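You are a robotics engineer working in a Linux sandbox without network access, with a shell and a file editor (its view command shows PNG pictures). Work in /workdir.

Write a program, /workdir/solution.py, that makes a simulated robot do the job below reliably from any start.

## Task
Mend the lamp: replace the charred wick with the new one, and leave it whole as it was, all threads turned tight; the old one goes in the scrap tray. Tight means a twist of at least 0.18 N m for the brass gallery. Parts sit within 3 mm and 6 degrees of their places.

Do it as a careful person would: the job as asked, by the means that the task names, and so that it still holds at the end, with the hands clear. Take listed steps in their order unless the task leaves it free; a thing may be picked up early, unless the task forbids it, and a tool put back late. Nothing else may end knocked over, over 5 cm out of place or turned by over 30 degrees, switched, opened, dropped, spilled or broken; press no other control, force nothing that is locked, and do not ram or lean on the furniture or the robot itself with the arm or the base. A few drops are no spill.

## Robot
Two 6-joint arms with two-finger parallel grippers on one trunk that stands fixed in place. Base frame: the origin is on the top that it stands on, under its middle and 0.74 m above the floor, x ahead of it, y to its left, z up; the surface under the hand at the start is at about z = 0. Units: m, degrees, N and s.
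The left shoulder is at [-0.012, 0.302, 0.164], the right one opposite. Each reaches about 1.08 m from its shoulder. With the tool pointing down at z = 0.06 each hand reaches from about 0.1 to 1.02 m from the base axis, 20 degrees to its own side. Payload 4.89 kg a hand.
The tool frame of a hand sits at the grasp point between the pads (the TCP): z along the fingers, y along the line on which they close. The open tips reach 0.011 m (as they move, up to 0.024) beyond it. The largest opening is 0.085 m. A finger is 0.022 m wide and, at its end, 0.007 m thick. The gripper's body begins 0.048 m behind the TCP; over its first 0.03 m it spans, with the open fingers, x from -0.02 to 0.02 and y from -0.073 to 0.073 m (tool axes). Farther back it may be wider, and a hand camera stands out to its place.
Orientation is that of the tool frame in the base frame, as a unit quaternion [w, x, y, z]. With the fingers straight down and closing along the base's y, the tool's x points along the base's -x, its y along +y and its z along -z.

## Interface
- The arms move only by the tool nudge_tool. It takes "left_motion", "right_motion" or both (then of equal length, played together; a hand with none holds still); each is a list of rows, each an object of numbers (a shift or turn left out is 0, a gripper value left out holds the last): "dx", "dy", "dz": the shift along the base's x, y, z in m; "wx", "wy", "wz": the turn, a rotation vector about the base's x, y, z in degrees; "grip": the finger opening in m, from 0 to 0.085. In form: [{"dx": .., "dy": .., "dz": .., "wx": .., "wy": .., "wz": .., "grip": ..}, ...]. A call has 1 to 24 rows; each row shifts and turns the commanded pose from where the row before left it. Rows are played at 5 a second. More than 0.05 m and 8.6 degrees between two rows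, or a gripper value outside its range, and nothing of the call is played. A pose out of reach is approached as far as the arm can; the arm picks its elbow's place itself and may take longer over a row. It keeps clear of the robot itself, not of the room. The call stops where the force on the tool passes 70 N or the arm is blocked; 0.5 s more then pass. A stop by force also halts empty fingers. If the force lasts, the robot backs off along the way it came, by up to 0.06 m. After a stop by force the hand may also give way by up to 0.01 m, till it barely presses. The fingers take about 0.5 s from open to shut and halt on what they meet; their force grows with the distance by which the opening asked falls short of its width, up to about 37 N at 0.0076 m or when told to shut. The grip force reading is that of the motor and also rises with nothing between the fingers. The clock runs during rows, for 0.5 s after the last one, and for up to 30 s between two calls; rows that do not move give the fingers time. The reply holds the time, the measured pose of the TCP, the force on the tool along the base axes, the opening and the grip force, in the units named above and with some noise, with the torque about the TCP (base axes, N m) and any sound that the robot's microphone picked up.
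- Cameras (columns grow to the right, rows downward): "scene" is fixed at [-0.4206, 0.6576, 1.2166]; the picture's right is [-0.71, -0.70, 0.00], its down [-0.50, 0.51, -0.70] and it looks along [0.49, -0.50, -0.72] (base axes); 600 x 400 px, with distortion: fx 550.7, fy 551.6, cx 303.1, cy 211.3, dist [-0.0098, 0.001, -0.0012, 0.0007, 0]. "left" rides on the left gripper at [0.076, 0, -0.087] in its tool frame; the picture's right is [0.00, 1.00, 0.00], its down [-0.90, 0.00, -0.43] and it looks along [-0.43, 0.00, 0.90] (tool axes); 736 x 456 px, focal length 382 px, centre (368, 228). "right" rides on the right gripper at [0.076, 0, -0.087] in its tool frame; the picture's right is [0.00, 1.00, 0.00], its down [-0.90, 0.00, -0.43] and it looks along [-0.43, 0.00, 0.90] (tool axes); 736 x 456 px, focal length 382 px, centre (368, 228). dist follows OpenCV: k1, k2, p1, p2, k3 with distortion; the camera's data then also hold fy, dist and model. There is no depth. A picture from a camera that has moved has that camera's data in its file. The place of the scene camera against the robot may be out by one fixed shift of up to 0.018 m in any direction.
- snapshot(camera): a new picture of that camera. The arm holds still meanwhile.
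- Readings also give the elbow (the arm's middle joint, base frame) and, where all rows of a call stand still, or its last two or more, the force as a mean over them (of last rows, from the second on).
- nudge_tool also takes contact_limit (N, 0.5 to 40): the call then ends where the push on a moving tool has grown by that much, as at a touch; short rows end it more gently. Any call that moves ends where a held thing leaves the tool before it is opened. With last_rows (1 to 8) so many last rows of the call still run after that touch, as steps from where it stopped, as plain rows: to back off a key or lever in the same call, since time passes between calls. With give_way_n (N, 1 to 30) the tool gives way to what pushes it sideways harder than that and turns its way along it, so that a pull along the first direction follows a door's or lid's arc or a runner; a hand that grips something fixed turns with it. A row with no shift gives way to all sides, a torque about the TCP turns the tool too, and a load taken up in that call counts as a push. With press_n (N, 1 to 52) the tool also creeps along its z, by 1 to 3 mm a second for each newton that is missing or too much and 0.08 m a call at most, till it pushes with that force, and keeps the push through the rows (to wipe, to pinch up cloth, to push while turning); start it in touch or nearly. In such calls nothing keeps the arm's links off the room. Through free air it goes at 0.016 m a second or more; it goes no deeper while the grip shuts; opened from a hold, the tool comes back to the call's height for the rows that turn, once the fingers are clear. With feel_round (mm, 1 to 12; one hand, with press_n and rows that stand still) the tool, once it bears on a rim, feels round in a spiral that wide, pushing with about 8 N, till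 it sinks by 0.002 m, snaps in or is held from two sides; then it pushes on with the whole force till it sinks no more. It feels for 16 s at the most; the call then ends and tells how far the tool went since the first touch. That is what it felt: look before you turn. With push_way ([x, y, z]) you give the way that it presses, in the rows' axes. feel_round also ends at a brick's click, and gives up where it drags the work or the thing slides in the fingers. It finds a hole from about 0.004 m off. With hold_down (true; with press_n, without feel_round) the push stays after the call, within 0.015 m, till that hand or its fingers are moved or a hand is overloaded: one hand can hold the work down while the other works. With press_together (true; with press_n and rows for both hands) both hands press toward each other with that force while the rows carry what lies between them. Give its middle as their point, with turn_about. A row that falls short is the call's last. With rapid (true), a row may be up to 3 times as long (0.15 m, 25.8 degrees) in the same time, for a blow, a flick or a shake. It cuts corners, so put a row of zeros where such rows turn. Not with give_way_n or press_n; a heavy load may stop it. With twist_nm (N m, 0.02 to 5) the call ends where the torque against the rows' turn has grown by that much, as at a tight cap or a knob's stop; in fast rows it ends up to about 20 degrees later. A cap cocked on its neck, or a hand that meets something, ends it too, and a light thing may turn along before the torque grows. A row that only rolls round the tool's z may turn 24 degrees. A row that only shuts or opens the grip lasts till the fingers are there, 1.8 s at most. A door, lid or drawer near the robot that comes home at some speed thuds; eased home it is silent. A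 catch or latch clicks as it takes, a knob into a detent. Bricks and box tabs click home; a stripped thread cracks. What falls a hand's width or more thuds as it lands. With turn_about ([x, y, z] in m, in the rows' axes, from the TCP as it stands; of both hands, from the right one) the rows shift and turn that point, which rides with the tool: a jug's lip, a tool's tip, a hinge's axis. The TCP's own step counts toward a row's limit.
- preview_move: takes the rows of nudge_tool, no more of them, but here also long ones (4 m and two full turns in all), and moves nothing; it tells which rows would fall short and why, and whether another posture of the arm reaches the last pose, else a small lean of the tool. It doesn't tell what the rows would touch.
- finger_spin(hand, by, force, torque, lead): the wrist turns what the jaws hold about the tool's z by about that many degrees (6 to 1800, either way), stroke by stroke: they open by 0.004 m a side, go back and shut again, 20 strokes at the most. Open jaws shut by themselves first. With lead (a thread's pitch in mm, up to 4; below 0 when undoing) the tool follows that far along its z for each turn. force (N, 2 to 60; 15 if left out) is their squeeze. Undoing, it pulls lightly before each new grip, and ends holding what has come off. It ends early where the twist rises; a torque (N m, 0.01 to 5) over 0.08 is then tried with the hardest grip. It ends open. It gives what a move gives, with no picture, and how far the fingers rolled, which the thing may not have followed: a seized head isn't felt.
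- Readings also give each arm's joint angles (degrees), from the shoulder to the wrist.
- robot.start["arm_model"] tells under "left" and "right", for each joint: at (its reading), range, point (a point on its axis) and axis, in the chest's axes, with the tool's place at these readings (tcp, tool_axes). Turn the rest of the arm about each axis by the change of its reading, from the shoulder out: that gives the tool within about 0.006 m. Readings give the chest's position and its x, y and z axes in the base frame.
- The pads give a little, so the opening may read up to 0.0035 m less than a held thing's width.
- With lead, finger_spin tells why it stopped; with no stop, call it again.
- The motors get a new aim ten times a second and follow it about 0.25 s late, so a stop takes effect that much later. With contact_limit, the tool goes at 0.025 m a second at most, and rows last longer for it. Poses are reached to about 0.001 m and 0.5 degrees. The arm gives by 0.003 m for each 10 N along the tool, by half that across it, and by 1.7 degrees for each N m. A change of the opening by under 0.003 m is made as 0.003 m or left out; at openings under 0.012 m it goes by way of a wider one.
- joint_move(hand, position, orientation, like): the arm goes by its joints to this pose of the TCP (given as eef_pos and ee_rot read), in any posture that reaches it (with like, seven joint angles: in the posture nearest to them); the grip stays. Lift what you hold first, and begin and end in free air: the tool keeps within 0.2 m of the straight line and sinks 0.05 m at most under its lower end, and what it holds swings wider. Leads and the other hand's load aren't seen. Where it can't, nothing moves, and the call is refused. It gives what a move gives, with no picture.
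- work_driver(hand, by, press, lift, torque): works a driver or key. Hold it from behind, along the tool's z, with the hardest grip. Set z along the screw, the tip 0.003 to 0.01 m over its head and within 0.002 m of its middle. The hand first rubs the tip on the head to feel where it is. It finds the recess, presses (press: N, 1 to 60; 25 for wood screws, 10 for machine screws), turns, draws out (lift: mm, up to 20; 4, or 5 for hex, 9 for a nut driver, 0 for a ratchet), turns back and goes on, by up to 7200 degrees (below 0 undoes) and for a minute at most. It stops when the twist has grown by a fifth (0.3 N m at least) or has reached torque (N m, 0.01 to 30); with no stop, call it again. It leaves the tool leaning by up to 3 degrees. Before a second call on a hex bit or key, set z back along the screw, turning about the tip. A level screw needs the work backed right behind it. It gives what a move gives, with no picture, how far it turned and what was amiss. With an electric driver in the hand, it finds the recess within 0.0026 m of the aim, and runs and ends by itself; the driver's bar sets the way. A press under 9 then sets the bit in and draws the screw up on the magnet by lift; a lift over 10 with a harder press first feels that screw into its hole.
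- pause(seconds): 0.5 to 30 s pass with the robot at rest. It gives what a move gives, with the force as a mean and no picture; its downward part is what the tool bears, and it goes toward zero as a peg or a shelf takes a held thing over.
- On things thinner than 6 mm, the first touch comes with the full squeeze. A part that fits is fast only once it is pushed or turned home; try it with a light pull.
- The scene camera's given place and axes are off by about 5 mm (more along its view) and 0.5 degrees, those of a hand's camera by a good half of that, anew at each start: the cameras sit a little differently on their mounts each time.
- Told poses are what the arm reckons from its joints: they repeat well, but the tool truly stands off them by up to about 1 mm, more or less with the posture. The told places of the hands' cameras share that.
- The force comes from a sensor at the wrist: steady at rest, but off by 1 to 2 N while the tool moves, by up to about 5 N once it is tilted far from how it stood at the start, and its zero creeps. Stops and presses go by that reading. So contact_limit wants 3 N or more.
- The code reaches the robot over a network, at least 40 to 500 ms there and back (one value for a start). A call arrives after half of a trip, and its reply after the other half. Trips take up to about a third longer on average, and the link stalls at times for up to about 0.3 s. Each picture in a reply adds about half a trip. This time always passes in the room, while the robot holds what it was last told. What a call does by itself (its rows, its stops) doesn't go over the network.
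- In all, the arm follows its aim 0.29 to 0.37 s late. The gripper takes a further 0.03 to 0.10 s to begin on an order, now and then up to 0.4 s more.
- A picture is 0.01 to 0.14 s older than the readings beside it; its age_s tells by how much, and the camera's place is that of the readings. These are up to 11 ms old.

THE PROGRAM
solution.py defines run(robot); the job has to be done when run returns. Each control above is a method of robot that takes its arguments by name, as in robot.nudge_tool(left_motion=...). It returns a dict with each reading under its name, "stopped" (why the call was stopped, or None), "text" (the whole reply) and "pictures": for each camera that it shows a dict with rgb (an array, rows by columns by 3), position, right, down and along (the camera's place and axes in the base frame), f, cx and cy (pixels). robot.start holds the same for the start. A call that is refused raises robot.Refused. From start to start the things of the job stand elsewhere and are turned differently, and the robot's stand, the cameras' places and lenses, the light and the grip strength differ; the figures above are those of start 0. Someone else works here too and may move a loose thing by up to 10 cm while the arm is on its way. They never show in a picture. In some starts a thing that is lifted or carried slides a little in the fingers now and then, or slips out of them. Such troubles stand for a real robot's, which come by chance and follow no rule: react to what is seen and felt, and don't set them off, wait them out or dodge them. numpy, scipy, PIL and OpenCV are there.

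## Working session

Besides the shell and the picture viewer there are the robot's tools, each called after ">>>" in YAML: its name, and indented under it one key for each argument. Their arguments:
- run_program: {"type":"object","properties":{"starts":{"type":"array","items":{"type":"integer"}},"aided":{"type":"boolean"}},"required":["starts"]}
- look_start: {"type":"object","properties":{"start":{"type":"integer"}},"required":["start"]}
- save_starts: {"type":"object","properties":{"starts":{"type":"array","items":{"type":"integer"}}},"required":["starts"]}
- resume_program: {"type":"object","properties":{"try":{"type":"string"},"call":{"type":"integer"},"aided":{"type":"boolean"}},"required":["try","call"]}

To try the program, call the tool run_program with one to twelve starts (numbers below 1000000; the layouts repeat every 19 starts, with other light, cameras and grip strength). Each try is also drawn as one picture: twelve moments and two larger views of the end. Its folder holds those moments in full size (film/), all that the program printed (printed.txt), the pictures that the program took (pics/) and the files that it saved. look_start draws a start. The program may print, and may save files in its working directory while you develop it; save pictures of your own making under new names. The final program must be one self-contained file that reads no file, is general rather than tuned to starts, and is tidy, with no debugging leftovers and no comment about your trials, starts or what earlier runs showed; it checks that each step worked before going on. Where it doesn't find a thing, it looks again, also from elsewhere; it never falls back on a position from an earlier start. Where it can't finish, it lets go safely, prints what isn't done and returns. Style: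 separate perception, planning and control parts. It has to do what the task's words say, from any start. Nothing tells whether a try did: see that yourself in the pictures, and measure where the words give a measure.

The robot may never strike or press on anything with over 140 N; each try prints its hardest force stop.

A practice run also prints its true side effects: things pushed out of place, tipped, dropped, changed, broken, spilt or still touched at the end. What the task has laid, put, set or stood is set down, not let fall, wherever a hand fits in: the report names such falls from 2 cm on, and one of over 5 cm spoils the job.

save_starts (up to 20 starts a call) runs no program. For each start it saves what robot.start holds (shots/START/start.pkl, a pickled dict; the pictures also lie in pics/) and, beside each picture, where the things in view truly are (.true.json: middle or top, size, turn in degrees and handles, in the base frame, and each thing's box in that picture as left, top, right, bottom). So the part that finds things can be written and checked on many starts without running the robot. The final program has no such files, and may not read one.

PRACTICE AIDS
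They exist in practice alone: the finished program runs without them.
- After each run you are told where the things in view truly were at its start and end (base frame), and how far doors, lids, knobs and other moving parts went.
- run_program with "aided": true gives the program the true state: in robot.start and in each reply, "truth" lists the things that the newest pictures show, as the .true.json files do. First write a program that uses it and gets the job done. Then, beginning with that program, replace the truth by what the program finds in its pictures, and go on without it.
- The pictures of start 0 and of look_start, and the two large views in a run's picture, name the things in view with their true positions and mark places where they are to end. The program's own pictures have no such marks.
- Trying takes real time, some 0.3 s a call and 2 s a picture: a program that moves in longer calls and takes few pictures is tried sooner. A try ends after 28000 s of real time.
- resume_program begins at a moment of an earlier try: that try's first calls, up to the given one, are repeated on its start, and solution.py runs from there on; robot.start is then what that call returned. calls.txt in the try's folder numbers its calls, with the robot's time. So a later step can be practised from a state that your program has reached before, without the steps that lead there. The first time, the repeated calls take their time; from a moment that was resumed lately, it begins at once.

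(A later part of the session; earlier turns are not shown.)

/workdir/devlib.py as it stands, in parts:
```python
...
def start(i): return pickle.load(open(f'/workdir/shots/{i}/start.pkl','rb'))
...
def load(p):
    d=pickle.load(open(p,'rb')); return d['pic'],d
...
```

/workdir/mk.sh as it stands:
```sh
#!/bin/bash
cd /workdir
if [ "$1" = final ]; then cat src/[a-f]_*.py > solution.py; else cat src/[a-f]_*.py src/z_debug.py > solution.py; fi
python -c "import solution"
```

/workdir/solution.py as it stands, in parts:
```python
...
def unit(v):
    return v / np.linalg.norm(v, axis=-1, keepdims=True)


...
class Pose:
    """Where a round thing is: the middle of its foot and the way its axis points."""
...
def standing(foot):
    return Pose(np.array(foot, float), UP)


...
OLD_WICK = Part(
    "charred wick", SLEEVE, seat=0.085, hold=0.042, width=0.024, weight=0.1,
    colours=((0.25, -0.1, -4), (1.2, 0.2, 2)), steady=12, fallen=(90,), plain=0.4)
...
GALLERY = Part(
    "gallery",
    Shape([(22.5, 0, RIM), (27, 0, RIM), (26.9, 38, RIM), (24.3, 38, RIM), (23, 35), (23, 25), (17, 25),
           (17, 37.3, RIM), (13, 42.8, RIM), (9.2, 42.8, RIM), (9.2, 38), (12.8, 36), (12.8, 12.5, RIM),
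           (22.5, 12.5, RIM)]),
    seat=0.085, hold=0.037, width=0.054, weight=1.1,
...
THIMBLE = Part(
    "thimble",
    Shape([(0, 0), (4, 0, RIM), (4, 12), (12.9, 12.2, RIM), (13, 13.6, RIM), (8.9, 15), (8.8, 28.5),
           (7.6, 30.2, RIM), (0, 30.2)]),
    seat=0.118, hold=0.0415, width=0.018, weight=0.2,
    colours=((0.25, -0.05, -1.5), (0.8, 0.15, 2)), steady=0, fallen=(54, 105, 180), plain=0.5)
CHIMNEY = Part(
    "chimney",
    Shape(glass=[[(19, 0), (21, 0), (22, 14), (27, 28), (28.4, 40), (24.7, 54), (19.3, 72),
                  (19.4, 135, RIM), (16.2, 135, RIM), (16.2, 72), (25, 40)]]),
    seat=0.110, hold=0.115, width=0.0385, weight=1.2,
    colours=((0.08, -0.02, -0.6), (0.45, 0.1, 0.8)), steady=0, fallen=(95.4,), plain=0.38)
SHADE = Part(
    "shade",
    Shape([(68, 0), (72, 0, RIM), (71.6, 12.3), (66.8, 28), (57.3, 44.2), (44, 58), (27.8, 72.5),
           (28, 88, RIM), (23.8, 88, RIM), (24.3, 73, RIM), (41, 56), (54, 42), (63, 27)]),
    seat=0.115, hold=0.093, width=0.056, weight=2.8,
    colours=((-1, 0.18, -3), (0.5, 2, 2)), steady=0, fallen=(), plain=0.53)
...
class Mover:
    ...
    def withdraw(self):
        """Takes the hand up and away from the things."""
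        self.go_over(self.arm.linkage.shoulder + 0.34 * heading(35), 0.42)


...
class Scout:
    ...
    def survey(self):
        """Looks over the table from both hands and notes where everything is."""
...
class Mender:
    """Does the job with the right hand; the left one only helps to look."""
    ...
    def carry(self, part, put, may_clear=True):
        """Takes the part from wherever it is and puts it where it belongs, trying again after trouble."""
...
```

```bash
cd /workdir && for r in 035_start211 035_start213; do echo == $r; grep -n 'DROP\|TROUBLE\|found\|lamp True' runs/$r/printed.txt | cut -c1-220 | tail -22; done; cat topple3.py | head -40; python - <<'EOF'
import pickle
s,log=pickle.load(open('runs/035_start211/log.pkl','rb'))
print(s.keys()); print(log[-1][2].keys())
EOF
```

```text
== 035_start211
299:TROUBLE the hand cannot get there
333:  found thimble True (array([422.91, 195.39,  30.22]), array([ 0.,  0., -1.]))
439:  lamp True [150.6  100.39   0.  ] [0.88, 0.28, 0.27]
451:  lamp True [150.94 100.42   0.  ] [0.89, 0.29, 0.27]
463:  lamp True [150.77 100.24   0.  ] [0.89, 0.3, 0.3]
474:  lamp True [150.8  100.59   0.  ] [0.88, 0.3, 0.28]
482:  lamp True [150.8  100.58   0.  ] [0.89, 0.31, 0.26]
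493:>> DROP thimble off 21 up 17 -> r 109 z 12 tilt 106
498:  found thimble False False
505:  found thimble False False
512:  found thimble False False
518:  found thimble False False
524:  found thimble False False
531:  found thimble False False
537:  found thimble True (array([72.84, 50.25, 15.8 ]), array([-0.77, -0.58, -0.27]))
538:TROUBLE the hand cannot get there
545:  found thimble True (array([72.87, 50.23, 15.8 ]), array([-0.77, -0.58, -0.27]))
546:TROUBLE the hand cannot get there
553:  found thimble True (array([72.74, 50.68, 15.95]), array([-0.74, -0.61, -0.26]))
554:TROUBLE the hand cannot get there
556:TROUBLE there were too many setbacks with the thimble
568:EVENTS 14 TROUBLES ['off 47 up 0 -> r 208 z 15 tilt 180', 'stuck thimble', 'off 9 up 13 -> unseen', '#231 the thimble does not show on the lamp', '#243 the hand cannot get there', 'stuck thimble', 'stuck thimble', 'o
== 035_start213
140:  found thimble False False
146:  found thimble False False
152:  found thimble False False
158:  found thimble False False
164:  found thimble True (array([192.15, -36.72,   2.84]), array([ 0.65, -0.48,  0.59]))
165:TROUBLE the hand cannot get there
200:  found thimble False False
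206:  found thimble False False
212:  found thimble False False
217:  found thimble False False
222:  found thimble False False
228:  found thimble False False
233:  found thimble False False
238:  found thimble False False
243:  found thimble False False
248:  found thimble False False
253:  found thimble True (array([192.51, -36.67,   2.97]), array([ 0.65, -0.48,  0.59]))
254:TROUBLE the hand cannot get there
262:  found thimble True (array([191.51, -37.72,   2.89]), array([ 0.69, -0.43,  0.58]))
263:TROUBLE the hand cannot get there
265:TROUBLE there were too many setbacks with the thimble
277:EVENTS 2 TROUBLES ['off 19 up 5 -> r 76 z 12 tilt 51', '#136 the hand cannot get there', '#205 the hand cannot get there', '#209 the hand cannot get there', '#209 there were too many setbacks with the thimble']

_rng=np.random.default_rng()
def topple(self,part):
    self.straighten(part)
    tilt={THIMBLE:22,CHIMNEY:26,NEW_WICK:48,GALLERY:66}.get(part)
    yaw=_rng.uniform(0,360); print('>> TOPPLE',part.name,yaw)
    self.set_down(part,[(0.2*k+abs(d)/30,self.arm.load.setting(part.shape.resting(spot,tilt,yaw+d),facing(yaw+d+s))) for k,spot in enumerate(self.world.free_spots(part)) for d in range(-180,180,30) for s in (0,180)])
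    global grasps
    g0,w0=grasps,Part.width_in
    def g(part,pose):
        f=Pose(pose.at(part.shape.height-0.0)-0.006*pose.axis,-pose.axis); yaw=bearing(f.axis)
        return [(abs(lean-35)/10,grasp_of(part,f,yaw+90+90*side,side*lean,0.002)) for side in(1,-1) for lean in (30,35,45,55)]
    grasps=g; Part.width_in=lambda s,p:0.008
    self.take(part); grasps=g0; Part.width_in=w0
    self.set_down(part,[(0.2*k,self.arm.load.setting(part.shape.resting(spot,180,0),facing(d))) for k,spot in enumerate(self.world.free_spots(part)) for d in range(-180,180,30)])
    print('>> UPTURNED',self.world.loose[part]); self.world.forget(part)
Mender.topple=topple
_init=Mender.__init__
def init(self,r):
    _init(self,r); S=lambda p,f:(p.name,p,f)
    self.steps=[S(SHADE,self.park),S(CHIMNEY,self.park),S(THIMBLE,self.topple),S(THIMBLE,self.fit)]
Mender.__init__=init
Mender.review=lambda self:None
dict_keys(['stopped', 'text', 'time_s', 'left_eef_pos', 'left_ee_rot', 'left_contact_force', 'left_ft_torque', 'left_opening', 'left_grip_force', 'left_joint angles', 'left_elbow', 'right_eef_pos', 'right_ee_rot', 'right_contact_force', 'right_ft_torque', 'right_opening', 'right_grip_force', 'right_joint angles', 'right_elbow', 'chest position', 'chest axes', 'head pan, tilt', 'truth', 'arm_model'])
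dict_keys(['stopped', 'text', 'time_s', 'left_eef_pos', 'left_ee_rot', 'left_contact_force', 'left_mean force', 'left_ft_torque', 'left_opening', 'left_grip_force', 'left_joint angles', 'left_elbow', 'right_eef_pos', 'right_ee_rot', 'right_contact_force', 'right_mean force', 'right_ft_torque', 'right_opening', 'right_grip_force', 'right_joint angles', 'right_elbow', "right joints allow a turn about the tool's z of", 'chest position', 'chest axes', 'head pan, tilt', 'truth'])
```

```bash
cd /workdir && for r in 035_start211 035_start213; do echo == $r; grep -n 'inplace shade\|inplace chimney\|^mount\|  tray' runs/$r/printed.txt | cut -c1-200| tail -5; tail -n 14 runs/$r/printed.txt | cut -c1-200 | grep -v '^ *$' | head -12; tail -2 runs/$r/calls.txt; python - <<EOF
import pickle
s,log=pickle.load(open('runs/$r/log.pkl','rb'))
print(s['arm_model']['right']['point'][0], s['arm_model']['left']['point'][0], s['chest position'])
EOF
done
```

```text
== 035_start211
76:  inplace chimney True [384.34  74.77  -0.22] [0. 0. 1.] [0.75, 0.16, 0.1]
307:  inplace chimney True [384.46  74.95  -0.26] [0. 0. 1.] [0.64, 0.2, 0.18]
309:  inplace chimney True [384.47  75.18  -0.38] [0. 0. 1.] [0.74, 0.11, 0.05]
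326:  inplace chimney True [384.93  74.91  -0.15] [0. 0. 1.] [0.75, 0.19, 0.11]
566:mount [ 1.76  1.79  1.23  0.01 -0.02 -0.  ] cpu 53
Setback: the hand cannot get there.
TROUBLE there were too many setbacks with the thimble
>> give_up 
Stopped: there were too many setbacks with the thimble.
>> back_off
   #431 t=652 n=1 d=[0 0 0 0] 0.085-> [ 280.4 -105.4  200.5] F [0.5, -0.5, 0.5] Tz 0.01 op 0.0849 0.0  
   #432 preview every row is in reach
  chose [ 338.41 -224.98  420.  ] roll 60 lean 0
   #433 preview every row is in reach
   #434 t=656 n=13 d=[  58.3  -119.9   219.9    11.79] -> [ 337.9 -225.3  420.3] F [0.7, 0.3, -0.1] Tz 0.0 op 0.0849 0.0  
Not done: thimble; thimble; thimble.
mount [ 1.76  1.79  1.23  0.01 -0.02 -0.  ] cpu 53
433 652.8 s preview_move
434 656.2 s nudge_tool
[0.06, -0.42, 0.0] [0.06, 0.42, 0.0] [-0.0001, -0.0, 0.1638]
== 035_start213
8:  tray True Rectangle(middle=array([ 0.26, -0.28,  0.  ]), yaw=92, size=(0.13, 0.1))
51:  inplace shade True [ 385.1  -524.5    -0.17] [0. 0. 1.] [0.81, 0.34, 0.26]
77:  inplace chimney True [219.99 195.52  -0.05] [0. 0. 1.] [0.62, 0.22, 0.18]
275:mount [ 0.86 -2.59  7.33 -0.21  0.15  0.07] cpu 41
Setback: the hand cannot get there.
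TROUBLE there were too many setbacks with the thimble
>> give_up 
Stopped: there were too many setbacks with the thimble.
>> back_off
   #210 t=340 n=1 d=[0 0 0 0] 0.085-> [479.7  -0.  379.9] F [-0.1, 0.2, -0.6] Tz 0.0 op 0.0852 0.0  
   #211 preview every row is in reach
  chose [ 338.51 -224.98  420.  ] roll 60 lean 0
   #212 preview every row is in reach
   #213 t=344 n=12 d=[-141.4  -225.1    40.    -18.21] -> [ 338.4 -224.5  419.8] F [0.4, 0.8, -0.1] Tz -0.01 op 0.0852 0.0  
Not done: thimble; thimble; thimble; thimble; thimble; thimble; thimble.
mount [ 0.86 -2.59  7.33 -0.21  0.15  0.07] cpu 41
212 340.8 s preview_move
213 344.0 s nudge_tool
[0.06, -0.42, 0.0] [0.06, 0.42, 0.0] [0.0, -0.0, 0.1641]
```

```bash
cd /workdir && grep -n 'inplace shade' runs/035_start211/printed.txt | tail -1 | cut -c1-120; grep -n 'lamp True' runs/035_start213/printed.txt | tail -1; cat > res.py <<'EOF'

_run2=run
def run(robot):
    robot.start.setdefault('arm_model',{'right':{'point':[[0.06,-0.42,0]]},'left':{'point':[[0.06,0.42,0]]}})
    _run2(robot)
def mend(self):
    w=self.world; w.fitted=FITTED; w.lamp=standing(LAMP); w.loose.update({p:standing(f) for p,f in LOOSE.items()})
    self.scout.survey(); self.arm.mount=np.array(MOUNT)*([.001]*3+[1]*3); self.scout.doubt=0.0
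    w.loose[PART]=Pose(np.array(FOOT),unit(np.array(AXIS)))
    self.carry(PART,self.fit); self.mover.withdraw()
Mender.mend=mend
EOF
./mk.sh; cat >> solution.py <<'EOF'
FITTED=[OLD_WICK,GALLERY]; PART=THIMBLE
LAMP=(0.15,-0.1,0); LOOSE={SHADE:(0.385,-0.5245,0),CHIMNEY:(0.22,0.1955,0)}; MOUNT=[0.86,-2.59,7.33,-0.21,0.15,0.07]
FOOT=(0.1915,-0.0377,0.0029); AXIS=(0.69,-0.43,0.58)
EOF
cat res.py >> solution.py
```

```text
50:  inplace shade True [ 385.23 -359.95   -0.25] [0. 0. 1.] [0.9, 0.4, 0.34]
84:  lamp True [150.16 -99.57   0.  ] [0.88, 0.32, 0.25]
```

>>> resume_program:
  try: "035_start213"
  call: 213
  aided: true

```text
start 213: the program ran to its end; ended at 549 s after 116 calls; force stops 0; side effects: none; picture: runs/042_start213/film.png
truly, at the start (base frame, m): new wick middle [0.171, 0.035, 0.018], turned 132.0 degrees; glass chimney middle [0.15, -0.1, 0.178], turned -90.0 degrees; green shade middle [0.15, -0.1, 0.159], turned -90.0 degrees; scrap tray top [0.255, -0.281, 0.004], turned -89.0 degrees; leaflet middle [0.469, 0.125, 0.133], turned -98.0 degrees
truly, at the end (base frame, m): new wick middle [0.443, -0.254, 0.018], turned -138.0 degrees; perforated thimble middle [0.15, -0.099, 0.133], turned -114.0 degrees; glass chimney middle [0.219, 0.195, 0.068], turned -140.0 degrees; green shade middle [0.385, -0.524, 0.044], turned 114.0 degrees; brass gallery middle [0.15, -0.1, 0.107], turned -90.0 degrees; scrap tray top [0.255, -0.281, 0.004], turned -89.0 degrees; scrap tray middle [0.255, -0.281, 0.013], turned -89.0 degrees; oil lamp font middle [0.15, -0.1, 0.065], turned -90.0 degrees
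                                                                                                                                                                                                                                                                                                                                                                                                                                                                                                                                                                                                                                                                                                                                                                                                                                                                                                                                                                                                                                                                                                                                                                                                                                                                                                                                                                                                                                                                                                                                                                                                                                                                                                                                                                                                                                                                                                                                                                                                                                                                                                                                                                                                                                                                                                                                                                                                                                                                                                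                              
EVENTS 5 TROUBLES ['#16 the hand cannot get there', 'stuck thimble']
```

```bash
cd /workdir && grep -v 'preview every' runs/042_start213/printed.txt | cut -c1-210 | sed -n 12,110p
```

```text
Setback: the hand cannot get there.
>> back_off
   #17 t=395 n=1 d=[0 0 0 0] 0.085-> [219.7  19.6 420.2] F [-0.1, -0.2, -0.2] Tz 0.03 op 0.0852 0.1  
>> make_room thimble
  chose [216.33 -70.74  29.29] roll -33 lean 36
   #19 t=397 n=1 d=[0 0 0 0] 0.0-> [219.7  19.6 420.1] F [-0.2, -0.2, -0.2] Tz 0.03 op 0.0 34.8  
   #21 t=403 n=23 d=[  84.6   -90.7  -269.4   -84.31] -> [304.8 -71.2 150.9] F [-0.4, -1.8, 2.8] Tz -0.09 op 0.0 34.8  
   #22 t=405 n=6 d=[-58.8    0.1  -80.9    0.04] -> [245.8 -71.2  70.2] F [-0.3, -1.8, 2.7] Tz -0.07 op 0.0 34.0  
   #23 t=408 n=11 d=[-29.4   0.  -40.5   0. ] {'contact_limit': 4.0}-> [216.7 -70.9  29.7] F [0.5, -1.1, 4.3] Tz -0.07 op 0.0 34.8  
EVENT #24 t=412 MOVE perforated thimble [0.202, -0.044, 0.012] -> [0.19, 0.011, 0.012] tilt 106 yaw -76.0->123.0 tcp [ 0.22 -0.01  0.03]
   #24 t=412 n=15 d=[ 0. 60.  0.  0.] {'contact_limit': 4.0}-> [216.8 -11.1  29.7] F [-0.4, -1.7, 2.2] Tz -0.08 op 0.0 34.7  
   #26 t=415 n=13 d=[35.2  0.  48.6  0. ] {'contact_limit': 8.0}-> [251.4 -10.6  77.9] F [-0.7, -1.2, 2.4] Tz -0.06 op 0.0 34.0  
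>> take thimble
>> locate thimble
   #27 t=417 n=1 d=[0 0 0 0] 0.085-> [251.4 -10.6  77.8] F [-0.8, -1.5, 2.4] Tz -0.08 op 0.0852 0.0  
  found thimble True (array([179.91,  -0.42,  15.96]), array([ 0.63,  0.72, -0.27]))
  chose [203.61  26.74  28.98] roll -6 lean 21
   #30 t=420 n=1 d=[0 0 0 0] 0.038-> [251.4 -10.6  77.7] F [-0.7, -1.5, 2.2] Tz -0.08 op 0.0384 0.1  
   #32 t=424 n=14 d=[-12.7   78.    91.1   48.41] -> [239.2  66.9 169.1] F [-0.5, -1.0, 1.2] Tz 0.01 op 0.0384 0.1  
  inplace thimble True [179.77  -0.11  15.8 ] [ 0.63  0.72 -0.28] [0.57, 0.25, 0.23]
   #34 t=426 n=5 d=[-21.4  -23.9  -84.2    0.03] -> [217.9  43.2  84.4] F [-0.1, -1.2, 1.2] Tz 0.01 op 0.0384 0.0  
  inplace thimble True [180.38  -0.19  15.78] [ 0.63  0.72 -0.29] [0.55, 0.27, 0.24]
   #36 t=427 n=1 d=[0 0 0 0] 0.038-> [217.9  43.2  84.5] F [-0.4, -1.3, 1.1] Tz 0.02 op 0.0384 0.0  
   #37 t=428 n=2 d=[ 0.6  -0.2  -0.1  -0.04] -> [217.9  43.2  84.5] F [-0.4, -1.2, 1.1] Tz 0.02 op 0.0384 0.0  
   #38 t=431 n=12 d=[-14.1 -16.1 -55.9   0. ] {'contact_limit': 5.0}-> [203.7  26.9  28.7] F [-0.3, -1.1, 1.6] Tz 0.0 op 0.0384 0.2  
   #39 t=432 n=1 d=[0 0 0 0] 0.0-> [203.7  26.9  28.8] F [-0.3, -0.7, 1.7] Tz -0.01 op 0.0176 43.0  
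   #40 t=434 n=7 d=[ 7.1  8.1 28.   0. ] {'contact_limit': 6.2}-> [210.9  35.1  56.7] F [-0.2, -1.2, 0.4] Tz -0.03 op 0.0176 42.9  
   #41 t=436 n=5 d=[21.2  24.2  84.2   0.01] -> [232.1  59.2 141.3] F [-0.4, -1.6, 0.4] Tz 0.0 op 0.0176 42.7  
>> fit thimble
>> park thimble
  chose [ 294.77 -734.14   39.58] roll -3 lean 32
EVENT #44 t=445 SLIDE perforated thimble [14.56  0.65 23.4 ] -> [14.48  0.39 22.58] tilt 88 at [ 0.51 -0.37  0.23]
   #44 t=445 n=24 d=[ 273.7  -425.8    93.4   -44.56] -> [ 506.5 -366.8  234.3] F [0.0, -0.4, 0.0] Tz 0.0 op 0.0176 43.1  
EVENT #45 t=450 SLIDE perforated thimble [14.48  0.39 22.58] -> [14.98  0.05 22.24] tilt 53 at [ 0.3  -0.73  0.14]
   #45 t=450 n=24 d=[-211.2  -367.6   -94.8   -62.09] -> [ 295.3 -733.9  139.8] F [0.5, -0.1, -1.1] Tz -0.04 op 0.0176 43.0  
  held [28.72 -0.21 24.61] [-57.13   0.12] q 0.61
   #47 t=452 n=5 d=[  0.1   -0.2  -80.4   -0.09] -> [ 294.3 -734.4   59.6] F [0.3, 0.2, -0.7] Tz -0.03 op 0.0176 42.9  
   #48 t=455 n=15 d=[  0.   0. -28.   0.] {'contact_limit': 3.0}-> [ 294.5 -734.3   38.9] F [0.5, -0.3, 0.3] Tz -0.02 op 0.0176 42.6 stopped in row 13 (right hand): the force on the tool changed by as much as w
   #49 t=457 n=1 d=[0 0 0 0] 0.0316-> [ 294.4 -734.2   38.8] F [0.5, -0.1, -0.5] Tz -0.03 op 0.0312 0.0  
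   #50 preview right hand would fall short: row 3, 4 (row 3: the arm would meet the robot's body; short by 0.008 m and 0.0 degrees; another posture of the arm reache
   #52 t=460 n=13 d=[ 0.  0. 60.  0.] {'contact_limit': 8.0}-> [ 294.6 -734.6   99.1] F [0.3, -0.1, -1.2] Tz -0.03 op 0.0312 0.1  
  inplace thimble True [ 291.48 -722.55    3.09] [ 0.23 -0.77  0.6 ] [0.47, 0.37, 0.32]
>> take thimble
  chose [ 300.39 -752.68   35.06] roll -0 lean 28
   #55 t=462 n=1 d=[0 0 0 0] 0.038-> [ 294.6 -734.6   99.1] F [0.5, 0.0, -1.2] Tz -0.06 op 0.0384 0.0  
   #57 t=466 n=15 d=[ 25.8  -86.9   68.1    1.32] -> [ 320.8 -821.3  166.6] F [-0.6, 0.3, 1.0] Tz -0.01 op 0.0384 0.1  
  inplace thimble True [ 291.65 -721.39    2.93] [ 0.23 -0.77  0.6 ] [0.76, 0.28, 0.17]
   #59 t=468 n=5 d=[-11.9   42.4  -79.3    0.13] -> [ 309.1 -778.6   87.5] F [-0.4, -0.2, 0.5] Tz -0.01 op 0.0384 0.1  
  inplace thimble True [ 290.92 -721.11    2.41] [ 0.23 -0.76  0.61] [0.76, 0.33, 0.22]
   #61 t=469 n=1 d=[0 0 0 0] 0.038-> [ 309.1 -778.6   87.6] F [-0.5, -0.2, 0.6] Tz -0.01 op 0.0384 0.0  
   #62 t=470 n=2 d=[-0.5  0.   0.1  0.2] -> [ 308.3 -779.1   87.3] F [-0.2, -0.2, 0.7] Tz 0.01 op 0.0384 0.1  
   #63 t=474 n=13 d=[ -8.4  27.6 -53.3   0. ] {'contact_limit': 5.0}-> [ 300.1 -751.4   34.3] F [-0.2, -0.2, 0.8] Tz -0.02 op 0.0384 0.0  
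   #64 t=475 n=1 d=[0 0 0 0] 0.0-> [ 300.2 -751.4   34.3] F [-0.4, 0.1, 0.8] Tz 0.02 op 0.0172 42.4  
   #65 t=477 n=7 d=[  4.1 -13.7  26.4   0. ] {'contact_limit': 6.2}-> [ 304. -765.   61.] F [-0.5, 0.3, 0.3] Tz -0.01 op 0.0172 42.4  
   #66 t=479 n=5 d=[ 12.5  -40.9   79.2    0.04] -> [ 316.6 -806.5  139.8] F [-0.7, 0.3, 0.2] Tz -0.02 op 0.0172 42.7  
>> park thimble
  chose [258.77  60.    44.52] roll -63 lean 24
EVENT #69 t=486 SLIDE perforated thimble [ 6.35  0.71 29.57] -> [ 7.04 -0.26 28.87] tilt 34 at [ 0.55 -0.43  0.3 ]
   #69 t=486 n=24 d=[231.9  377.8  159.6   15.35] -> [ 548.2 -428.2  299.6] F [0.0, 0.5, -0.8] Tz -0.01 op 0.0172 42.9  
EVENT #70 t=491 SLIDE perforated thimble [ 7.04 -0.26 28.87] -> [ 7.37 -0.16 28.69] tilt 1 at [0.26 0.06 0.25]
   #70 t=491 n=24 d=[-289.7   488.2   -51.6    47.37] -> [259.   60.1 248.2] F [0.4, 1.4, -1.9] Tz -0.1 op 0.0172 42.7  
   #71 t=493 n=5 d=[   0.     0.  -103.4    0. ] -> [258.9  59.8 145. ] F [0.8, 1.1, -2.0] Tz -0.08 op 0.0172 42.9  
  held [12.94  0.05 43.43] [-23.44   0.09] q 0.59
   #73 t=495 n=5 d=[  0.3  -0.1 -79.7  -0. ] -> [258.9  59.8  65.1] F [0.7, 1.5, -1.8] Tz -0.1 op 0.0172 42.5  
   #74 t=498 n=15 d=[  0.   0. -28.   0.] {'contact_limit': 3.0}-> [259.4  60.1  44.7] F [0.7, 1.7, -1.2] Tz -0.08 op 0.0172 42.7 stopped in row 14 (right hand): the force on the tool changed by as much as was 
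   #75 t=500 n=1 d=[0 0 0 0] 0.0312-> [259.4  60.1  44.6] F [0.8, 1.3, -2.1] Tz -0.08 op 0.0312 0.1  
   #77 t=503 n=13 d=[-24.5  -0.1  54.7   0. ] {'contact_limit': 8.0}-> [234.6  59.6  99.4] F [0.9, 1.6, -2.7] Tz -0.12 op 0.0312 0.0  
  inplace thimble True [265.91  60.12   0.03] [0. 0. 1.] [0.73, 0.21, 0.2]
>> take thimble
  chose [265.91  60.12  41.53] roll -52 lean 0
   #80 t=505 n=1 d=[0 0 0 0] 0.038-> [234.6  59.6  99.4] F [0.9, 1.6, -2.7] Tz -0.12 op 0.038 0.1  
   #82 t=508 n=11 d=[31.4  0.4 92.1  0. ] -> [266.   60.2 191.4] F [-0.6, 0.1, -0.3] Tz 0.02 op 0.038 0.0  
  inplace thimble True [265.56  59.82   0.04] [0. 0. 1.] [0.86, 0.25, 0.18]
   #84 t=510 n=5 d=[ -0.4   -0.3  -89.9    0.05] -> [265.3  59.7 101.4] F [-0.2, -0.1, -0.1] Tz 0.04 op 0.038 0.1  
  inplace thimble True [265.19  60.02   0.01] [0. 0. 1.] [0.81, 0.42, 0.29]
   #86 t=511 n=1 d=[0 0 0 0] 0.038-> [265.3  59.7 101.6] F [-0.3, -0.4, 0.3] Tz 0.04 op 0.038 0.1  
   #87 t=512 n=2 d=[-0.3   0.2   0.    0.05] -> [265.3  59.7 101.6] F [-0.4, -0.1, 0.1] Tz 0.03 op 0.038 0.0  
   #88 t=516 n=13 d=[  0.   0. -60.   0.] {'contact_limit': 5.0}-> [265.7  60.4  41.8] F [-0.3, -0.2, -0.1] Tz 0.03 op 0.038 0.1  
   #89 t=517 n=1 d=[0 0 0 0] 0.0-> [265.6  60.3  41.7] F [-0.3, -0.5, 0.1] Tz 0.02 op 0.0176 43.0  
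   #90 t=519 n=7 d=[ 0.  0. 30.  0.] {'contact_limit': 6.2}-> [265.3  60.1  71.2] F [-0.1, 0.0, -0.7] Tz 0.03 op 0.0176 42.8  
   #91 t=521 n=5 d=[ 0.    0.1  90.    0.05] -> [265.3  60.1 161.8] F [0.2, -0.5, -0.9] Tz 0.01 op 0.0176 42.9  
  chose [ 148.9  -100.01  198.68] roll 60 lean 0
   #94 t=526 n=21 d=[-116.3  -160.1    37.1   110.63] -> [148.7 -99.8 198.4] F [-0.4, -0.3, 0.1] Tz 0.03 op 0.0176 42.9  
  held [ 0.42  0.04 41.28] [-0.25 -0.05] q 0.70
  lamp True [150.59 -99.62   0.  ] [0.86, 0.3, 0.27]
   #96 t=528 n=2 d=[  1.6   0.6 -19.4   0. ] -> [150.2 -99.1 179.5] F [-0.1, 0.1, 0.1] Tz 0.03 op 0.0176 42.4  
   #97 t=530 n=9 d=[  0.    0.  -25.2   0. ] {'contact_limit': 3.5}-> [150.5 -99.1 169.4] F [-0.2, 0.0, -0.3] Tz 0.03 op 0.0176 42.8 stopped in row 6 (right hand): the force on the tool changed by as much as wa
  held [ 0.3   0.22 41.08] [-0.49  0.11] q 0.67
   #99 t=531 n=2 d=[0.  0.  5.7 0. ] {'contact_limit': 3.7}-> [150.4 -99.  175.4] F [-0.2, -0.2, -0.6] Tz 0.01 op 0.0176 43.1  
   #100 t=533 n=3 d=[ 0.  0. 16.  0.] -> [150.  -99.5 190.9] F [-0.3, 0.1, -0.8] Tz 0.01 op 0.0176 42.8  
  INSERT thimble False 31.8
  chose [150.59 -99.62 198.08] roll 60 lean 0
   #103 t=534 n=2 d=[ 0.2 -0.3  7.  -0.2] -> [150.9 -99.7 198.2] F [-0.5, -0.2, -0.7] Tz 0.01 op 0.0176 42.9  
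  held [ 0.21  0.35 41.65] [-0.58  0.23] q 0.65
  lamp True [150.16 -99.88   0.  ] [0.86, 0.3, 0.28]
   #105 t=536 n=2 d=[ -0.3   0.  -18.5  -0. ] -> [150.3 -99.5 179.7] F [-0.5, -0.3, -0.1] Tz 0.04 op 0.0176 42.9  
   #106 t=538 n=9 d=[  0.    0.  -25.1   0. ] {'contact_limit': 3.5}-> [150.8 -99.5 159.6] F [-0.2, -0.4, 0.7] Tz 0.05 op 0.0176 42.9 stopped in row 9 (right hand): the force on the tool changed by as much as w
  INSERT thimble True -0.0
   #107 t=540 n=1 d=[0 0 0 0] 0.0316-> [150.8 -99.5 159.5] F [-0.4, -0.2, 0.0] Tz 0.05 op 0.0312 0.0  
```

```bash
cd /workdir && ./mk.sh; cat >> solution.py <<'EOF'
FITTED=[OLD_WICK,GALLERY]; PART=THIMBLE
LAMP=(0.1508,0.1006,0); LOOSE={SHADE:(0.385,-0.36,0),CHIMNEY:(0.385,0.075,0)}; MOUNT=[1.76,1.79,1.23,0.01,-0.02,0]
FOOT=(0.0727,0.0507,0.016); AXIS=(-0.74,-0.61,-0.26)
EOF
cat res.py >> solution.py
```

```text
(no output)
```

>>> resume_program:
  try: "035_start211"
  call: 434
  aided: true

```text
start 211: the program ran to its end; ended at 738 s after 41 calls; force stops 0; side effects: none; picture: runs/043_start211/film.png
truly, at the start (base frame, m): new wick middle [0.224, 0.214, 0.018], turned 58.0 degrees; glass chimney middle [0.15, 0.1, 0.178], turned -90.0 degrees; green shade middle [0.15, 0.1, 0.159], turned -90.0 degrees; scrap tray top [0.278, -0.103, 0.004], turned -94.0 degrees; leaflet middle [0.406, 0.441, 0.133], turned -89.0 degrees; oil lamp font middle [0.15, 0.1, 0.065], turned -90.0 degrees; scrap tray middle [0.278, -0.103, 0.013], turned -94.0 degrees
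truly, at the end (base frame, m): new wick middle [0.224, 0.214, 0.018], turned 58.0 degrees; perforated thimble middle [0.06, 0.041, 0.012], turned 92.0 degrees; glass chimney middle [0.384, 0.075, 0.068], turned -170.0 degrees; green shade middle [0.385, -0.36, 0.044], turned 130.0 degrees; brass gallery middle [0.15, 0.1, 0.107], turned -90.0 degrees; scrap tray top [0.278, -0.103, 0.004], turned -94.0 degrees; scrap tray middle [0.278, -0.103, 0.013], turned -94.0 degrees
                                                                                                                                                                                                                                                                                                                                                                                                                                                                                                                                                                                                                                                                                                                                                                                                                                                                                                                                                                                                                                                                                                                                                                                                                                                                                                                                                                                                                                                                                                                                                                                                                                                                                                                                                                                                                                                                                                                                                                                              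              
EVENTS 0 TROUBLES ['#16 the hand cannot get there', '#17 the hand cannot get there', '#19 the hand cannot get there', '#20 the hand cannot get there', '#22 the hand cannot get there', '#23 the hand cannot get there', '#25 the hand cannot get there', '#26 the hand cannot get there', '#28 the hand cannot get there', '#29 the hand cannot get there', '#31 the hand cannot get there', '#32 the hand cannot get there', '#34 the hand cannot get there', '#35 the hand cannot get there', '#37 the hand cannot get there', '#37 there were too many setbacks with the thimble']
```

View /workdir/runs/043_start211/film.png

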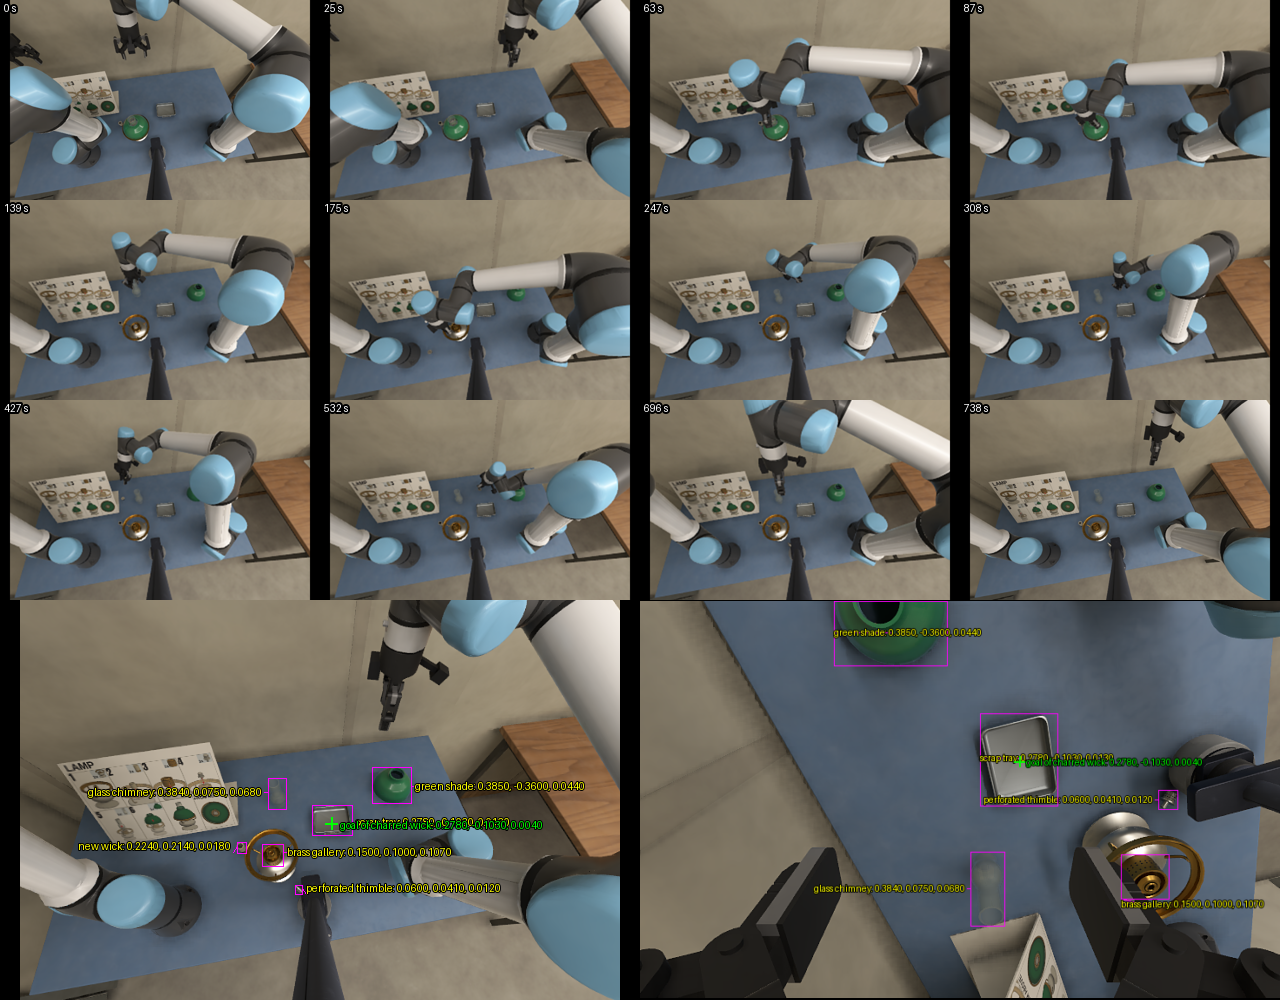

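```bash
cd /workdir && ./mk.sh && cp -r src src_bak_044
```

```text
(no output)
```

>>> run_program:
  starts: [222,223,224,225,226,227,228,229,230,231,232,233]

```text
start 222: the program ran to its end; ended at 619 s after 363 calls; force stops 0; side effects: none; picture: runs/044_start222/film.png
truly, at the start (base frame, m): new wick middle [0.277, 0.13, 0.018], turned 179.0 degrees; perforated thimble middle [0.15, -0.05, 0.133], turned -90.0 degrees; glass chimney middle [0.15, -0.05, 0.178], turned -90.0 degrees; green shade middle [0.15, -0.05, 0.159], turned -90.0 degrees; brass gallery middle [0.15, -0.05, 0.107], turned -90.0 degrees; scrap tray top [0.301, -0.237, 0.004], turned -78.0 degrees; leaflet middle [0.435, 0.148, 0.133], turned -93.0 degrees; scrap tray middle [0.301, -0.237, 0.013], turned -78.0 degrees
truly, at the end (base frame, m): new wick middle [0.149, -0.05, 0.103], turned -95.0 degrees; glass chimney middle [0.149, -0.05, 0.178], turned -90.0 degrees; green shade middle [0.149, -0.051, 0.159], turned -90.0 degrees; brass gallery middle [0.149, -0.051, 0.107], turned -54.0 degrees; charred wick middle [0.299, -0.24, 0.022], turned 155.0 degrees; scrap tray top [0.301, -0.237, 0.004], turned -78.0 degrees; scrap tray middle [0.301, -0.237, 0.013], turned -78.0 degrees; oil lamp font middle [0.149, -0.051, 0.065], turned -90.0 degrees
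                                                                                                                                                                                                                                                                                                                                                                                                                                                                                                                                                                                                                                                                                                                                                                                                                                                                                                                                                                                                                                                                                                                                                                                                                                                                                                                                                                                                                                                                                                                                                                                                                                                                                                                                                                                                                                                                                                                                                                                                                                                                                                                                                                                                                                                                                                                                                                                                                                                                                                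                                                               
EVENTS 0 TROUBLES ['stuck chimney']

start 223: the program ran to its end; ended at 767 s after 407 calls; force stops 0; side effects: none; picture: runs/044_start223/film.png
truly, at the start (base frame, m): new wick middle [0.001, 0.195, 0.018], turned -7.0 degrees; glass chimney middle [0.15, 0.1, 0.178], turned -90.0 degrees; green shade middle [0.15, 0.1, 0.159], turned -90.0 degrees; scrap tray top [0.084, -0.196, 0.004], turned -121.0 degrees; leaflet middle [0.448, 0.265, 0.133], turned -104.0 degrees
truly, at the end (base frame, m): glass chimney middle [0.15, 0.098, 0.178], turned -85.0 degrees; green shade middle [0.151, 0.099, 0.159], turned -90.0 degrees; charred wick middle [0.1, -0.169, 0.022], turned -170.0 degrees; scrap tray top [0.084, -0.196, 0.004], turned -121.0 degrees
                                                                                                                                                                                                                                                                                                                                                                                                                                                                                                                                                                                                                                                                                                                                                                                                                                                                                                                                                                                                                                                                                                                                                                                                                                                                                                                                                                                                                                                                                                                                                                                    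                                                                                                                                                                                                                                                                                                                                                                                                                                                                                                                                                                                                                                                                                                                                                                                                                                                                                                                                   
EVENTS 0 TROUBLES ['#110 the gallery does not come loose', 'stuck thimble']

start 224: the program ran to its end; ended at 682 s after 375 calls; force stops 0; side effects: none; picture: runs/044_start224/film.png
truly, at the start (base frame, m): new wick middle [0.171, 0.179, 0.018], turned -125.0 degrees; glass chimney middle [0.15, 0.05, 0.178], turned -90.0 degrees; green shade middle [0.15, 0.05, 0.159], turned -90.0 degrees; brass gallery middle [0.15, 0.05, 0.107], turned -90.0 degrees; scrap tray top [0.148, -0.177, 0.004], turned -95.0 degrees; leaflet middle [0.482, 0.333, 0.133], turned -89.0 degrees
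truly, at the end (base frame, m): new wick middle [0.15, 0.049, 0.103], turned 74.0 degrees; glass chimney middle [0.149, 0.049, 0.178], turned -90.0 degrees; green shade middle [0.149, 0.049, 0.159], turned -90.0 degrees; charred wick middle [0.149, -0.18, 0.022], turned 148.0 degrees; scrap tray top [0.148, -0.177, 0.004], turned -95.0 degrees
                                                                                                                                                                                                                                                                                                                                                                                                                                                                                                                                                                                                                                                                                                                                                                                                                                                                                                                                                                                                                                                                                                                                                                                                                                                                                                                                                                                                                                                                                                                                                                                                                                                                                                                                                                                                                                                                                                                                                                                                                                                                                                                                   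                                                                                                                                                                                                                                                                                                                                                                                                                                           
EVENTS 0 TROUBLES []

start 225: the program ran to its end; ended at 635 s after 364 calls; force stops 0; side effects: none; picture: runs/044_start225/film.png
truly, at the start (base frame, m): new wick middle [0.303, -0.018, 0.018], turned -85.0 degrees; glass chimney middle [0.15, 0.05, 0.178], turned -90.0 degrees; green shade middle [0.15, 0.05, 0.159], turned -90.0 degrees; brass gallery middle [0.15, 0.05, 0.107], turned -90.0 degrees; scrap tray top [0.201, -0.174, 0.004], turned -107.0 degrees; leaflet middle [0.357, 0.436, 0.133], turned -91.0 degrees
truly, at the end (base frame, m): new wick middle [0.149, 0.05, 0.103], turned -68.0 degrees; glass chimney middle [0.15, 0.049, 0.178], turned -90.0 degrees; green shade middle [0.151, 0.049, 0.159], turned -90.0 degrees; brass gallery middle [0.149, 0.049, 0.107], turned -55.0 degrees; charred wick middle [0.2, -0.175, 0.022], turned 147.0 degrees; scrap tray top [0.201, -0.174, 0.004], turned -107.0 degrees; scrap tray middle [0.201, -0.174, 0.013], turned -107.0 degrees
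                                                                                                                                                                                                                                                                                                                                                                                                                                                                                                                                                                                                                                                                                                                                                                                                                                                                                                                                                                                                                                                                                                                                                                                                                                                                                                                                                                                                                                                                                                                                                                                                                                                                                                                                                                                                                                                                                                                                                                                                                                                                                                                                                                                                                                                                                                                                                                                                                                                                                                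                                                              
EVENTS 0 TROUBLES ['stuck new wick']

start 226: the program ran to its end; ended at 693 s after 373 calls; force stops 0; side effects: none; picture: runs/044_start226/film.png
truly, at the start (base frame, m): perforated thimble middle [0.15, 0.1, 0.133], turned -90.0 degrees; glass chimney middle [0.15, 0.1, 0.178], turned -90.0 degrees; green shade middle [0.15, 0.1, 0.159], turned -90.0 degrees; brass gallery middle [0.15, 0.1, 0.107], turned -90.0 degrees; scrap tray top [0.085, -0.183, 0.004], turned -84.0 degrees; leaflet middle [0.397, 0.399, 0.133], turned -81.0 degrees
truly, at the end (base frame, m): new wick middle [0.149, 0.1, 0.103], turned 87.0 degrees; glass chimney middle [0.149, 0.099, 0.178], turned -90.0 degrees; green shade middle [0.15, 0.1, 0.159], turned -90.0 degrees; brass gallery middle [0.149, 0.1, 0.107], turned -54.0 degrees; charred wick middle [0.082, -0.154, 0.022], turned 54.0 degrees; scrap tray top [0.085, -0.183, 0.004], turned -84.0 degrees
                                                                                                                                                                                                                                                                                                                                                                                                                                                                                                                                                                                                                                                                                                                                                                                                                                                                                                                                                                                                                                                                                                                                                                                                                                                                                                                                                                                        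                                                                                                                                                                                                                                                                                                                                                                                                                                                                                                                                                                                                                                                                                                                                                                                                                                                                                                                                                                                                                                                                                                                                                                       
EVENTS 0 TROUBLES ['stuck gallery']

start 227: the program ran to its end; ended at 707 s after 386 calls; force stops 0; side effects: none; picture: runs/044_start227/film.png
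truly, at the start (base frame, m): new wick middle [0.14, 0.224, 0.018], turned 83.0 degrees; glass chimney middle [0.15, 0.1, 0.178], turned -90.0 degrees; green shade middle [0.15, 0.1, 0.159], turned -90.0 degrees; scrap tray top [0.242, -0.18, 0.004], turned -121.0 degrees; leaflet middle [0.423, 0.358, 0.133], turned -93.0 degrees
truly, at the end (base frame, m): new wick middle [0.149, 0.099, 0.103], turned -88.0 degrees; glass chimney middle [0.15, 0.099, 0.178], turned -86.0 degrees; green shade middle [0.149, 0.1, 0.159], turned -94.0 degrees; charred wick middle [0.24, -0.18, 0.022], turned 99.0 degrees; scrap tray top [0.242, -0.18, 0.004], turned -121.0 degrees; scrap tray middle [0.242, -0.18, 0.013], turned -121.0 degrees
                                                                                                                                                                                                                                                                                                                                                                                                                                                                                                                                                                                                                                                                                                                                                                                                                                                                                                                                                                                                                                                                                                                                                                                                                                                                                                                                                                                                                                                                                                                                                                                                                                                                                                                  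                                                                                                                                                                                                                                                                                                                                                                                                                                                                                                                                                                                                                                                                                                                                                                                                                                            
EVENTS 0 TROUBLES ['stuck new wick']

start 228: the program ran to its end; ended at 679 s after 374 calls; force stops 0; side effects: none; picture: runs/044_start228/film.png
truly, at the start (base frame, m): new wick middle [0.015, 0.099, 0.018], turned -57.0 degrees; glass chimney middle [0.15, -0.05, 0.178], turned -90.0 degrees; green shade middle [0.15, -0.05, 0.159], turned -90.0 degrees
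truly, at the end (base frame, m): glass chimney middle [0.151, -0.05, 0.178], turned -90.0 degrees; green shade middle [0.15, -0.05, 0.159], turned -90.0 degrees; charred wick middle [0.27, -0.259, 0.022], turned 110.0 degrees; scrap tray top [0.273, -0.262, 0.004], turned -114.0 degrees; scrap tray middle [0.273, -0.262, 0.013], turned -114.0 degrees; oil lamp font middle [0.15, -0.05, 0.065], turned -90.0 degrees
                                                                                                                                                                                                                                                                                                                                                                                                                                                                                                                                                                                                                                                                                                                                                                                                                                                                                                                                                                                                                                                                                                                                                                                                                                                                                                                                                                                                                                                                                                                                                                                                                                                                                                                                                                                                                                                                                                                                                                                                                                                            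                                                                                                                                                                                                                                                                                                                                                                                                                                                                                                                  
EVENTS 0 TROUBLES []

start 229: the program ran to its end; ended at 738 s after 353 calls; force stops 0; side effects: none; picture: runs/044_start229/film.png
truly, at the start (base frame, m): new wick middle [0.269, 0.144, 0.018], turned 140.0 degrees; glass chimney middle [0.15, 0.0, 0.178], turned -90.0 degrees; green shade middle [0.15, 0.0, 0.159], turned -90.0 degrees; scrap tray top [0.264, -0.187, 0.004], turned -120.0 degrees; leaflet middle [0.444, 0.34, 0.133], turned -96.0 degrees
truly, at the end (base frame, m): new wick middle [0.148, -0.001, 0.103], turned -85.0 degrees; glass chimney middle [0.148, -0.001, 0.178], turned -90.0 degrees; green shade middle [0.148, -0.001, 0.159], turned -89.0 degrees; charred wick middle [0.264, -0.184, 0.022], turned 105.0 degrees; scrap tray top [0.264, -0.187, 0.004], turned -120.0 degrees; scrap tray middle [0.264, -0.187, 0.013], turned -120.0 degrees
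                                                                                                                                                                                                                                                                                                                                                                                                                                                                                                                                                                                                                                                                                                                                                                                                                                                                                                                                                                                                                                                                                                                                                                                                                                                                                                                                                                                                                                                                                                                                                                                                                                                                                                                                                                                                                                                                                                                                                                                                                                                                                                                                                                                                                                                                                                                                                                                                                                                                                                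                                                                              
EVENTS 0 TROUBLES []

start 230: the program ran to its end; ended at 573 s after 351 calls; force stops 0; side effects: none; picture: runs/044_start230/film.png
truly, at the start (base frame, m): new wick middle [0.224, 0.214, 0.018], turned 58.0 degrees; glass chimney middle [0.15, 0.1, 0.178], turned -90.0 degrees; green shade middle [0.15, 0.1, 0.159], turned -90.0 degrees; scrap tray top [0.278, -0.103, 0.004], turned -94.0 degrees; leaflet middle [0.406, 0.441, 0.133], turned -89.0 degrees
truly, at the end (base frame, m): new wick middle [0.15, 0.099, 0.103], turned -27.0 degrees; glass chimney middle [0.15, 0.099, 0.178], turned -90.0 degrees; green shade middle [0.15, 0.099, 0.159], turned -94.0 degrees; charred wick middle [0.275, -0.105, 0.022], turned 126.0 degrees; scrap tray top [0.278, -0.103, 0.004], turned -94.0 degrees; scrap tray middle [0.278, -0.103, 0.013], turned -94.0 degrees
                                                                                                                                                                                                                                                                                                                                                                                                                                                                                                                                                                                                                                                                                                                                                                                                                                                                                                                                                                                                                                                                                                                                                                                                                                                                                                                                                                                                                                                           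                                                                                                                                                                                                                                                                                                                                                                                                                                                                                                                                                                                                                                                                                                                                                                                                                                                                                                                                                                                                                                                                                                                   
EVENTS 0 TROUBLES []

start 231: the program ran to its end; ended at 682 s after 377 calls; force stops 0; side effects: none; picture: runs/044_start231/film.png
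truly, at the start (base frame, m): new wick middle [0.203, 0.273, 0.018], turned 72.0 degrees; glass chimney middle [0.15, 0.1, 0.178], turned -90.0 degrees; green shade middle [0.15, 0.1, 0.159], turned -90.0 degrees; brass gallery middle [0.15, 0.1, 0.107], turned -90.0 degrees; scrap tray top [0.09, -0.191, 0.004], turned -80.0 degrees; leaflet middle [0.411, 0.447, 0.133], turned -93.0 degrees
truly, at the end (base frame, m): new wick middle [0.149, 0.099, 0.103], turned -179.0 degrees; glass chimney middle [0.149, 0.099, 0.178], turned -90.0 degrees; green shade middle [0.149, 0.099, 0.159], turned -94.0 degrees; charred wick middle [0.085, -0.16, 0.022], turned 43.0 degrees; scrap tray top [0.09, -0.191, 0.004], turned -80.0 degrees
                                                                                                                                                                                                                                                                                                                                                                                                                                                                                                                                                                                                                                                                                                                                                                                                                                                                                                                                                                                                                                                                                                                                                                                                                                                                                                                                                                                                                                                                                                                                                                                                                                                                                                               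                                                                                                                                                                                                                                                                                                                                                                                                                                                                                                                                                                                                                                                                                                                                                                                                                  
EVENTS 0 TROUBLES ['#214 the gallery slipped out of the fingers']

start 232: the program ran to its end; ended at 678 s after 357 calls; force stops 0; side effects: none; picture: runs/044_start232/film.png
truly, at the start (base frame, m): new wick middle [0.171, 0.035, 0.018], turned 132.0 degrees; glass chimney middle [0.15, -0.1, 0.178], turned -90.0 degrees; green shade middle [0.15, -0.1, 0.159], turned -90.0 degrees; scrap tray top [0.255, -0.281, 0.004], turned -89.0 degrees; leaflet middle [0.469, 0.124, 0.133], turned -98.0 degrees
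truly, at the end (base frame, m): new wick middle [0.149, -0.1, 0.103], turned -44.0 degrees; glass chimney middle [0.15, -0.101, 0.178], turned -90.0 degrees; green shade middle [0.149, -0.101, 0.159], turned -89.0 degrees; charred wick middle [0.255, -0.28, 0.022], turned 26.0 degrees; scrap tray top [0.255, -0.281, 0.004], turned -89.0 degrees; scrap tray middle [0.255, -0.281, 0.013], turned -89.0 degrees; oil lamp font middle [0.149, -0.101, 0.065], turned -90.0 degrees
                                                                                                                                                                                                                                                                                                                                                                                                                                                                                                                                                                                                                                                                                                                                                                                                                                                                                                                                                                                                                                                                                                                                                                                                                                                                                                                                                                                                                                                                                                                                                                                                                                                                                                                                                                                                                                                                                                                                                                                               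                                                                                                                                                                                                                                                                                                                                                                                                                                                                                                                                                                               
EVENTS 0 TROUBLES []

start 233: the program ran to its end; ended at 556 s after 352 calls; force stops 0; side effects: none; picture: runs/044_start233/film.png
truly, at the start (base frame, m): new wick middle [0.196, 0.252, 0.018], turned 129.0 degrees; glass chimney middle [0.15, 0.0, 0.178], turned -90.0 degrees; green shade middle [0.15, 0.0, 0.159], turned -90.0 degrees; brass gallery middle [0.15, 0.0, 0.107], turned -90.0 degrees; scrap tray top [0.272, -0.298, 0.004], turned -127.0 degrees; leaflet middle [0.416, 0.206, 0.133], turned -93.0 degrees
truly, at the end (base frame, m): new wick middle [0.149, 0.0, 0.103], turned 173.0 degrees; perforated thimble middle [0.15, 0.0, 0.133], turned -90.0 degrees; glass chimney middle [0.149, 0.0, 0.178], turned -89.0 degrees; green shade middle [0.15, -0.001, 0.159], turned -90.0 degrees; brass gallery middle [0.15, -0.001, 0.107], turned -57.0 degrees; charred wick middle [0.271, -0.3, 0.022], turned -75.0 degrees; scrap tray top [0.272, -0.298, 0.004], turned -127.0 degrees; scrap tray middle [0.272, -0.298, 0.013], turned -127.0 degrees
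                                                                                                                                                                                                                                                                                                                                                                                                                                                                                                                                                                                                                                                                                                                                                                                                                                                                                                                                                                                                                                                                                                                                                                                                                                                                                                                                                                                                                                                                                                                                                                                                                                                                                                                                                                                                                                                                                                                                                                                                                                                                                                                                                                                                                                                                                                                                                                                                                                                                                                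                                                                              
EVENTS 0 TROUBLES []
```

```bash
cd /workdir; cat endstate.py; for s in $(seq 222 233); do python endstate.py runs/044_start$s 2>&1 | cut -c1-260; done; ls runs/044_start222 | head -20
```

```text
import pickle,sys,re,glob
import numpy as np
for run in sys.argv[1:]:
    s,log=pickle.load(open(run+'/log.pkl','rb')); first={}; last={}
    for r in [s]+[l[2] for l in log]:
        for t in r.get('truth') or []:
            if 'centre' in t: first.setdefault(t['name'],t); last[t['name']]=t
    for n in last: print('%-20s'%n,first[n]['centre'],first[n]['yaw'],'->',last[n]['centre'],last[n]['yaw'],last[n]['tilt'],last[n]['foot_top_z'])
calls.txt
film
film.png
log.pkl
pics
printed.txt
solution.py
```

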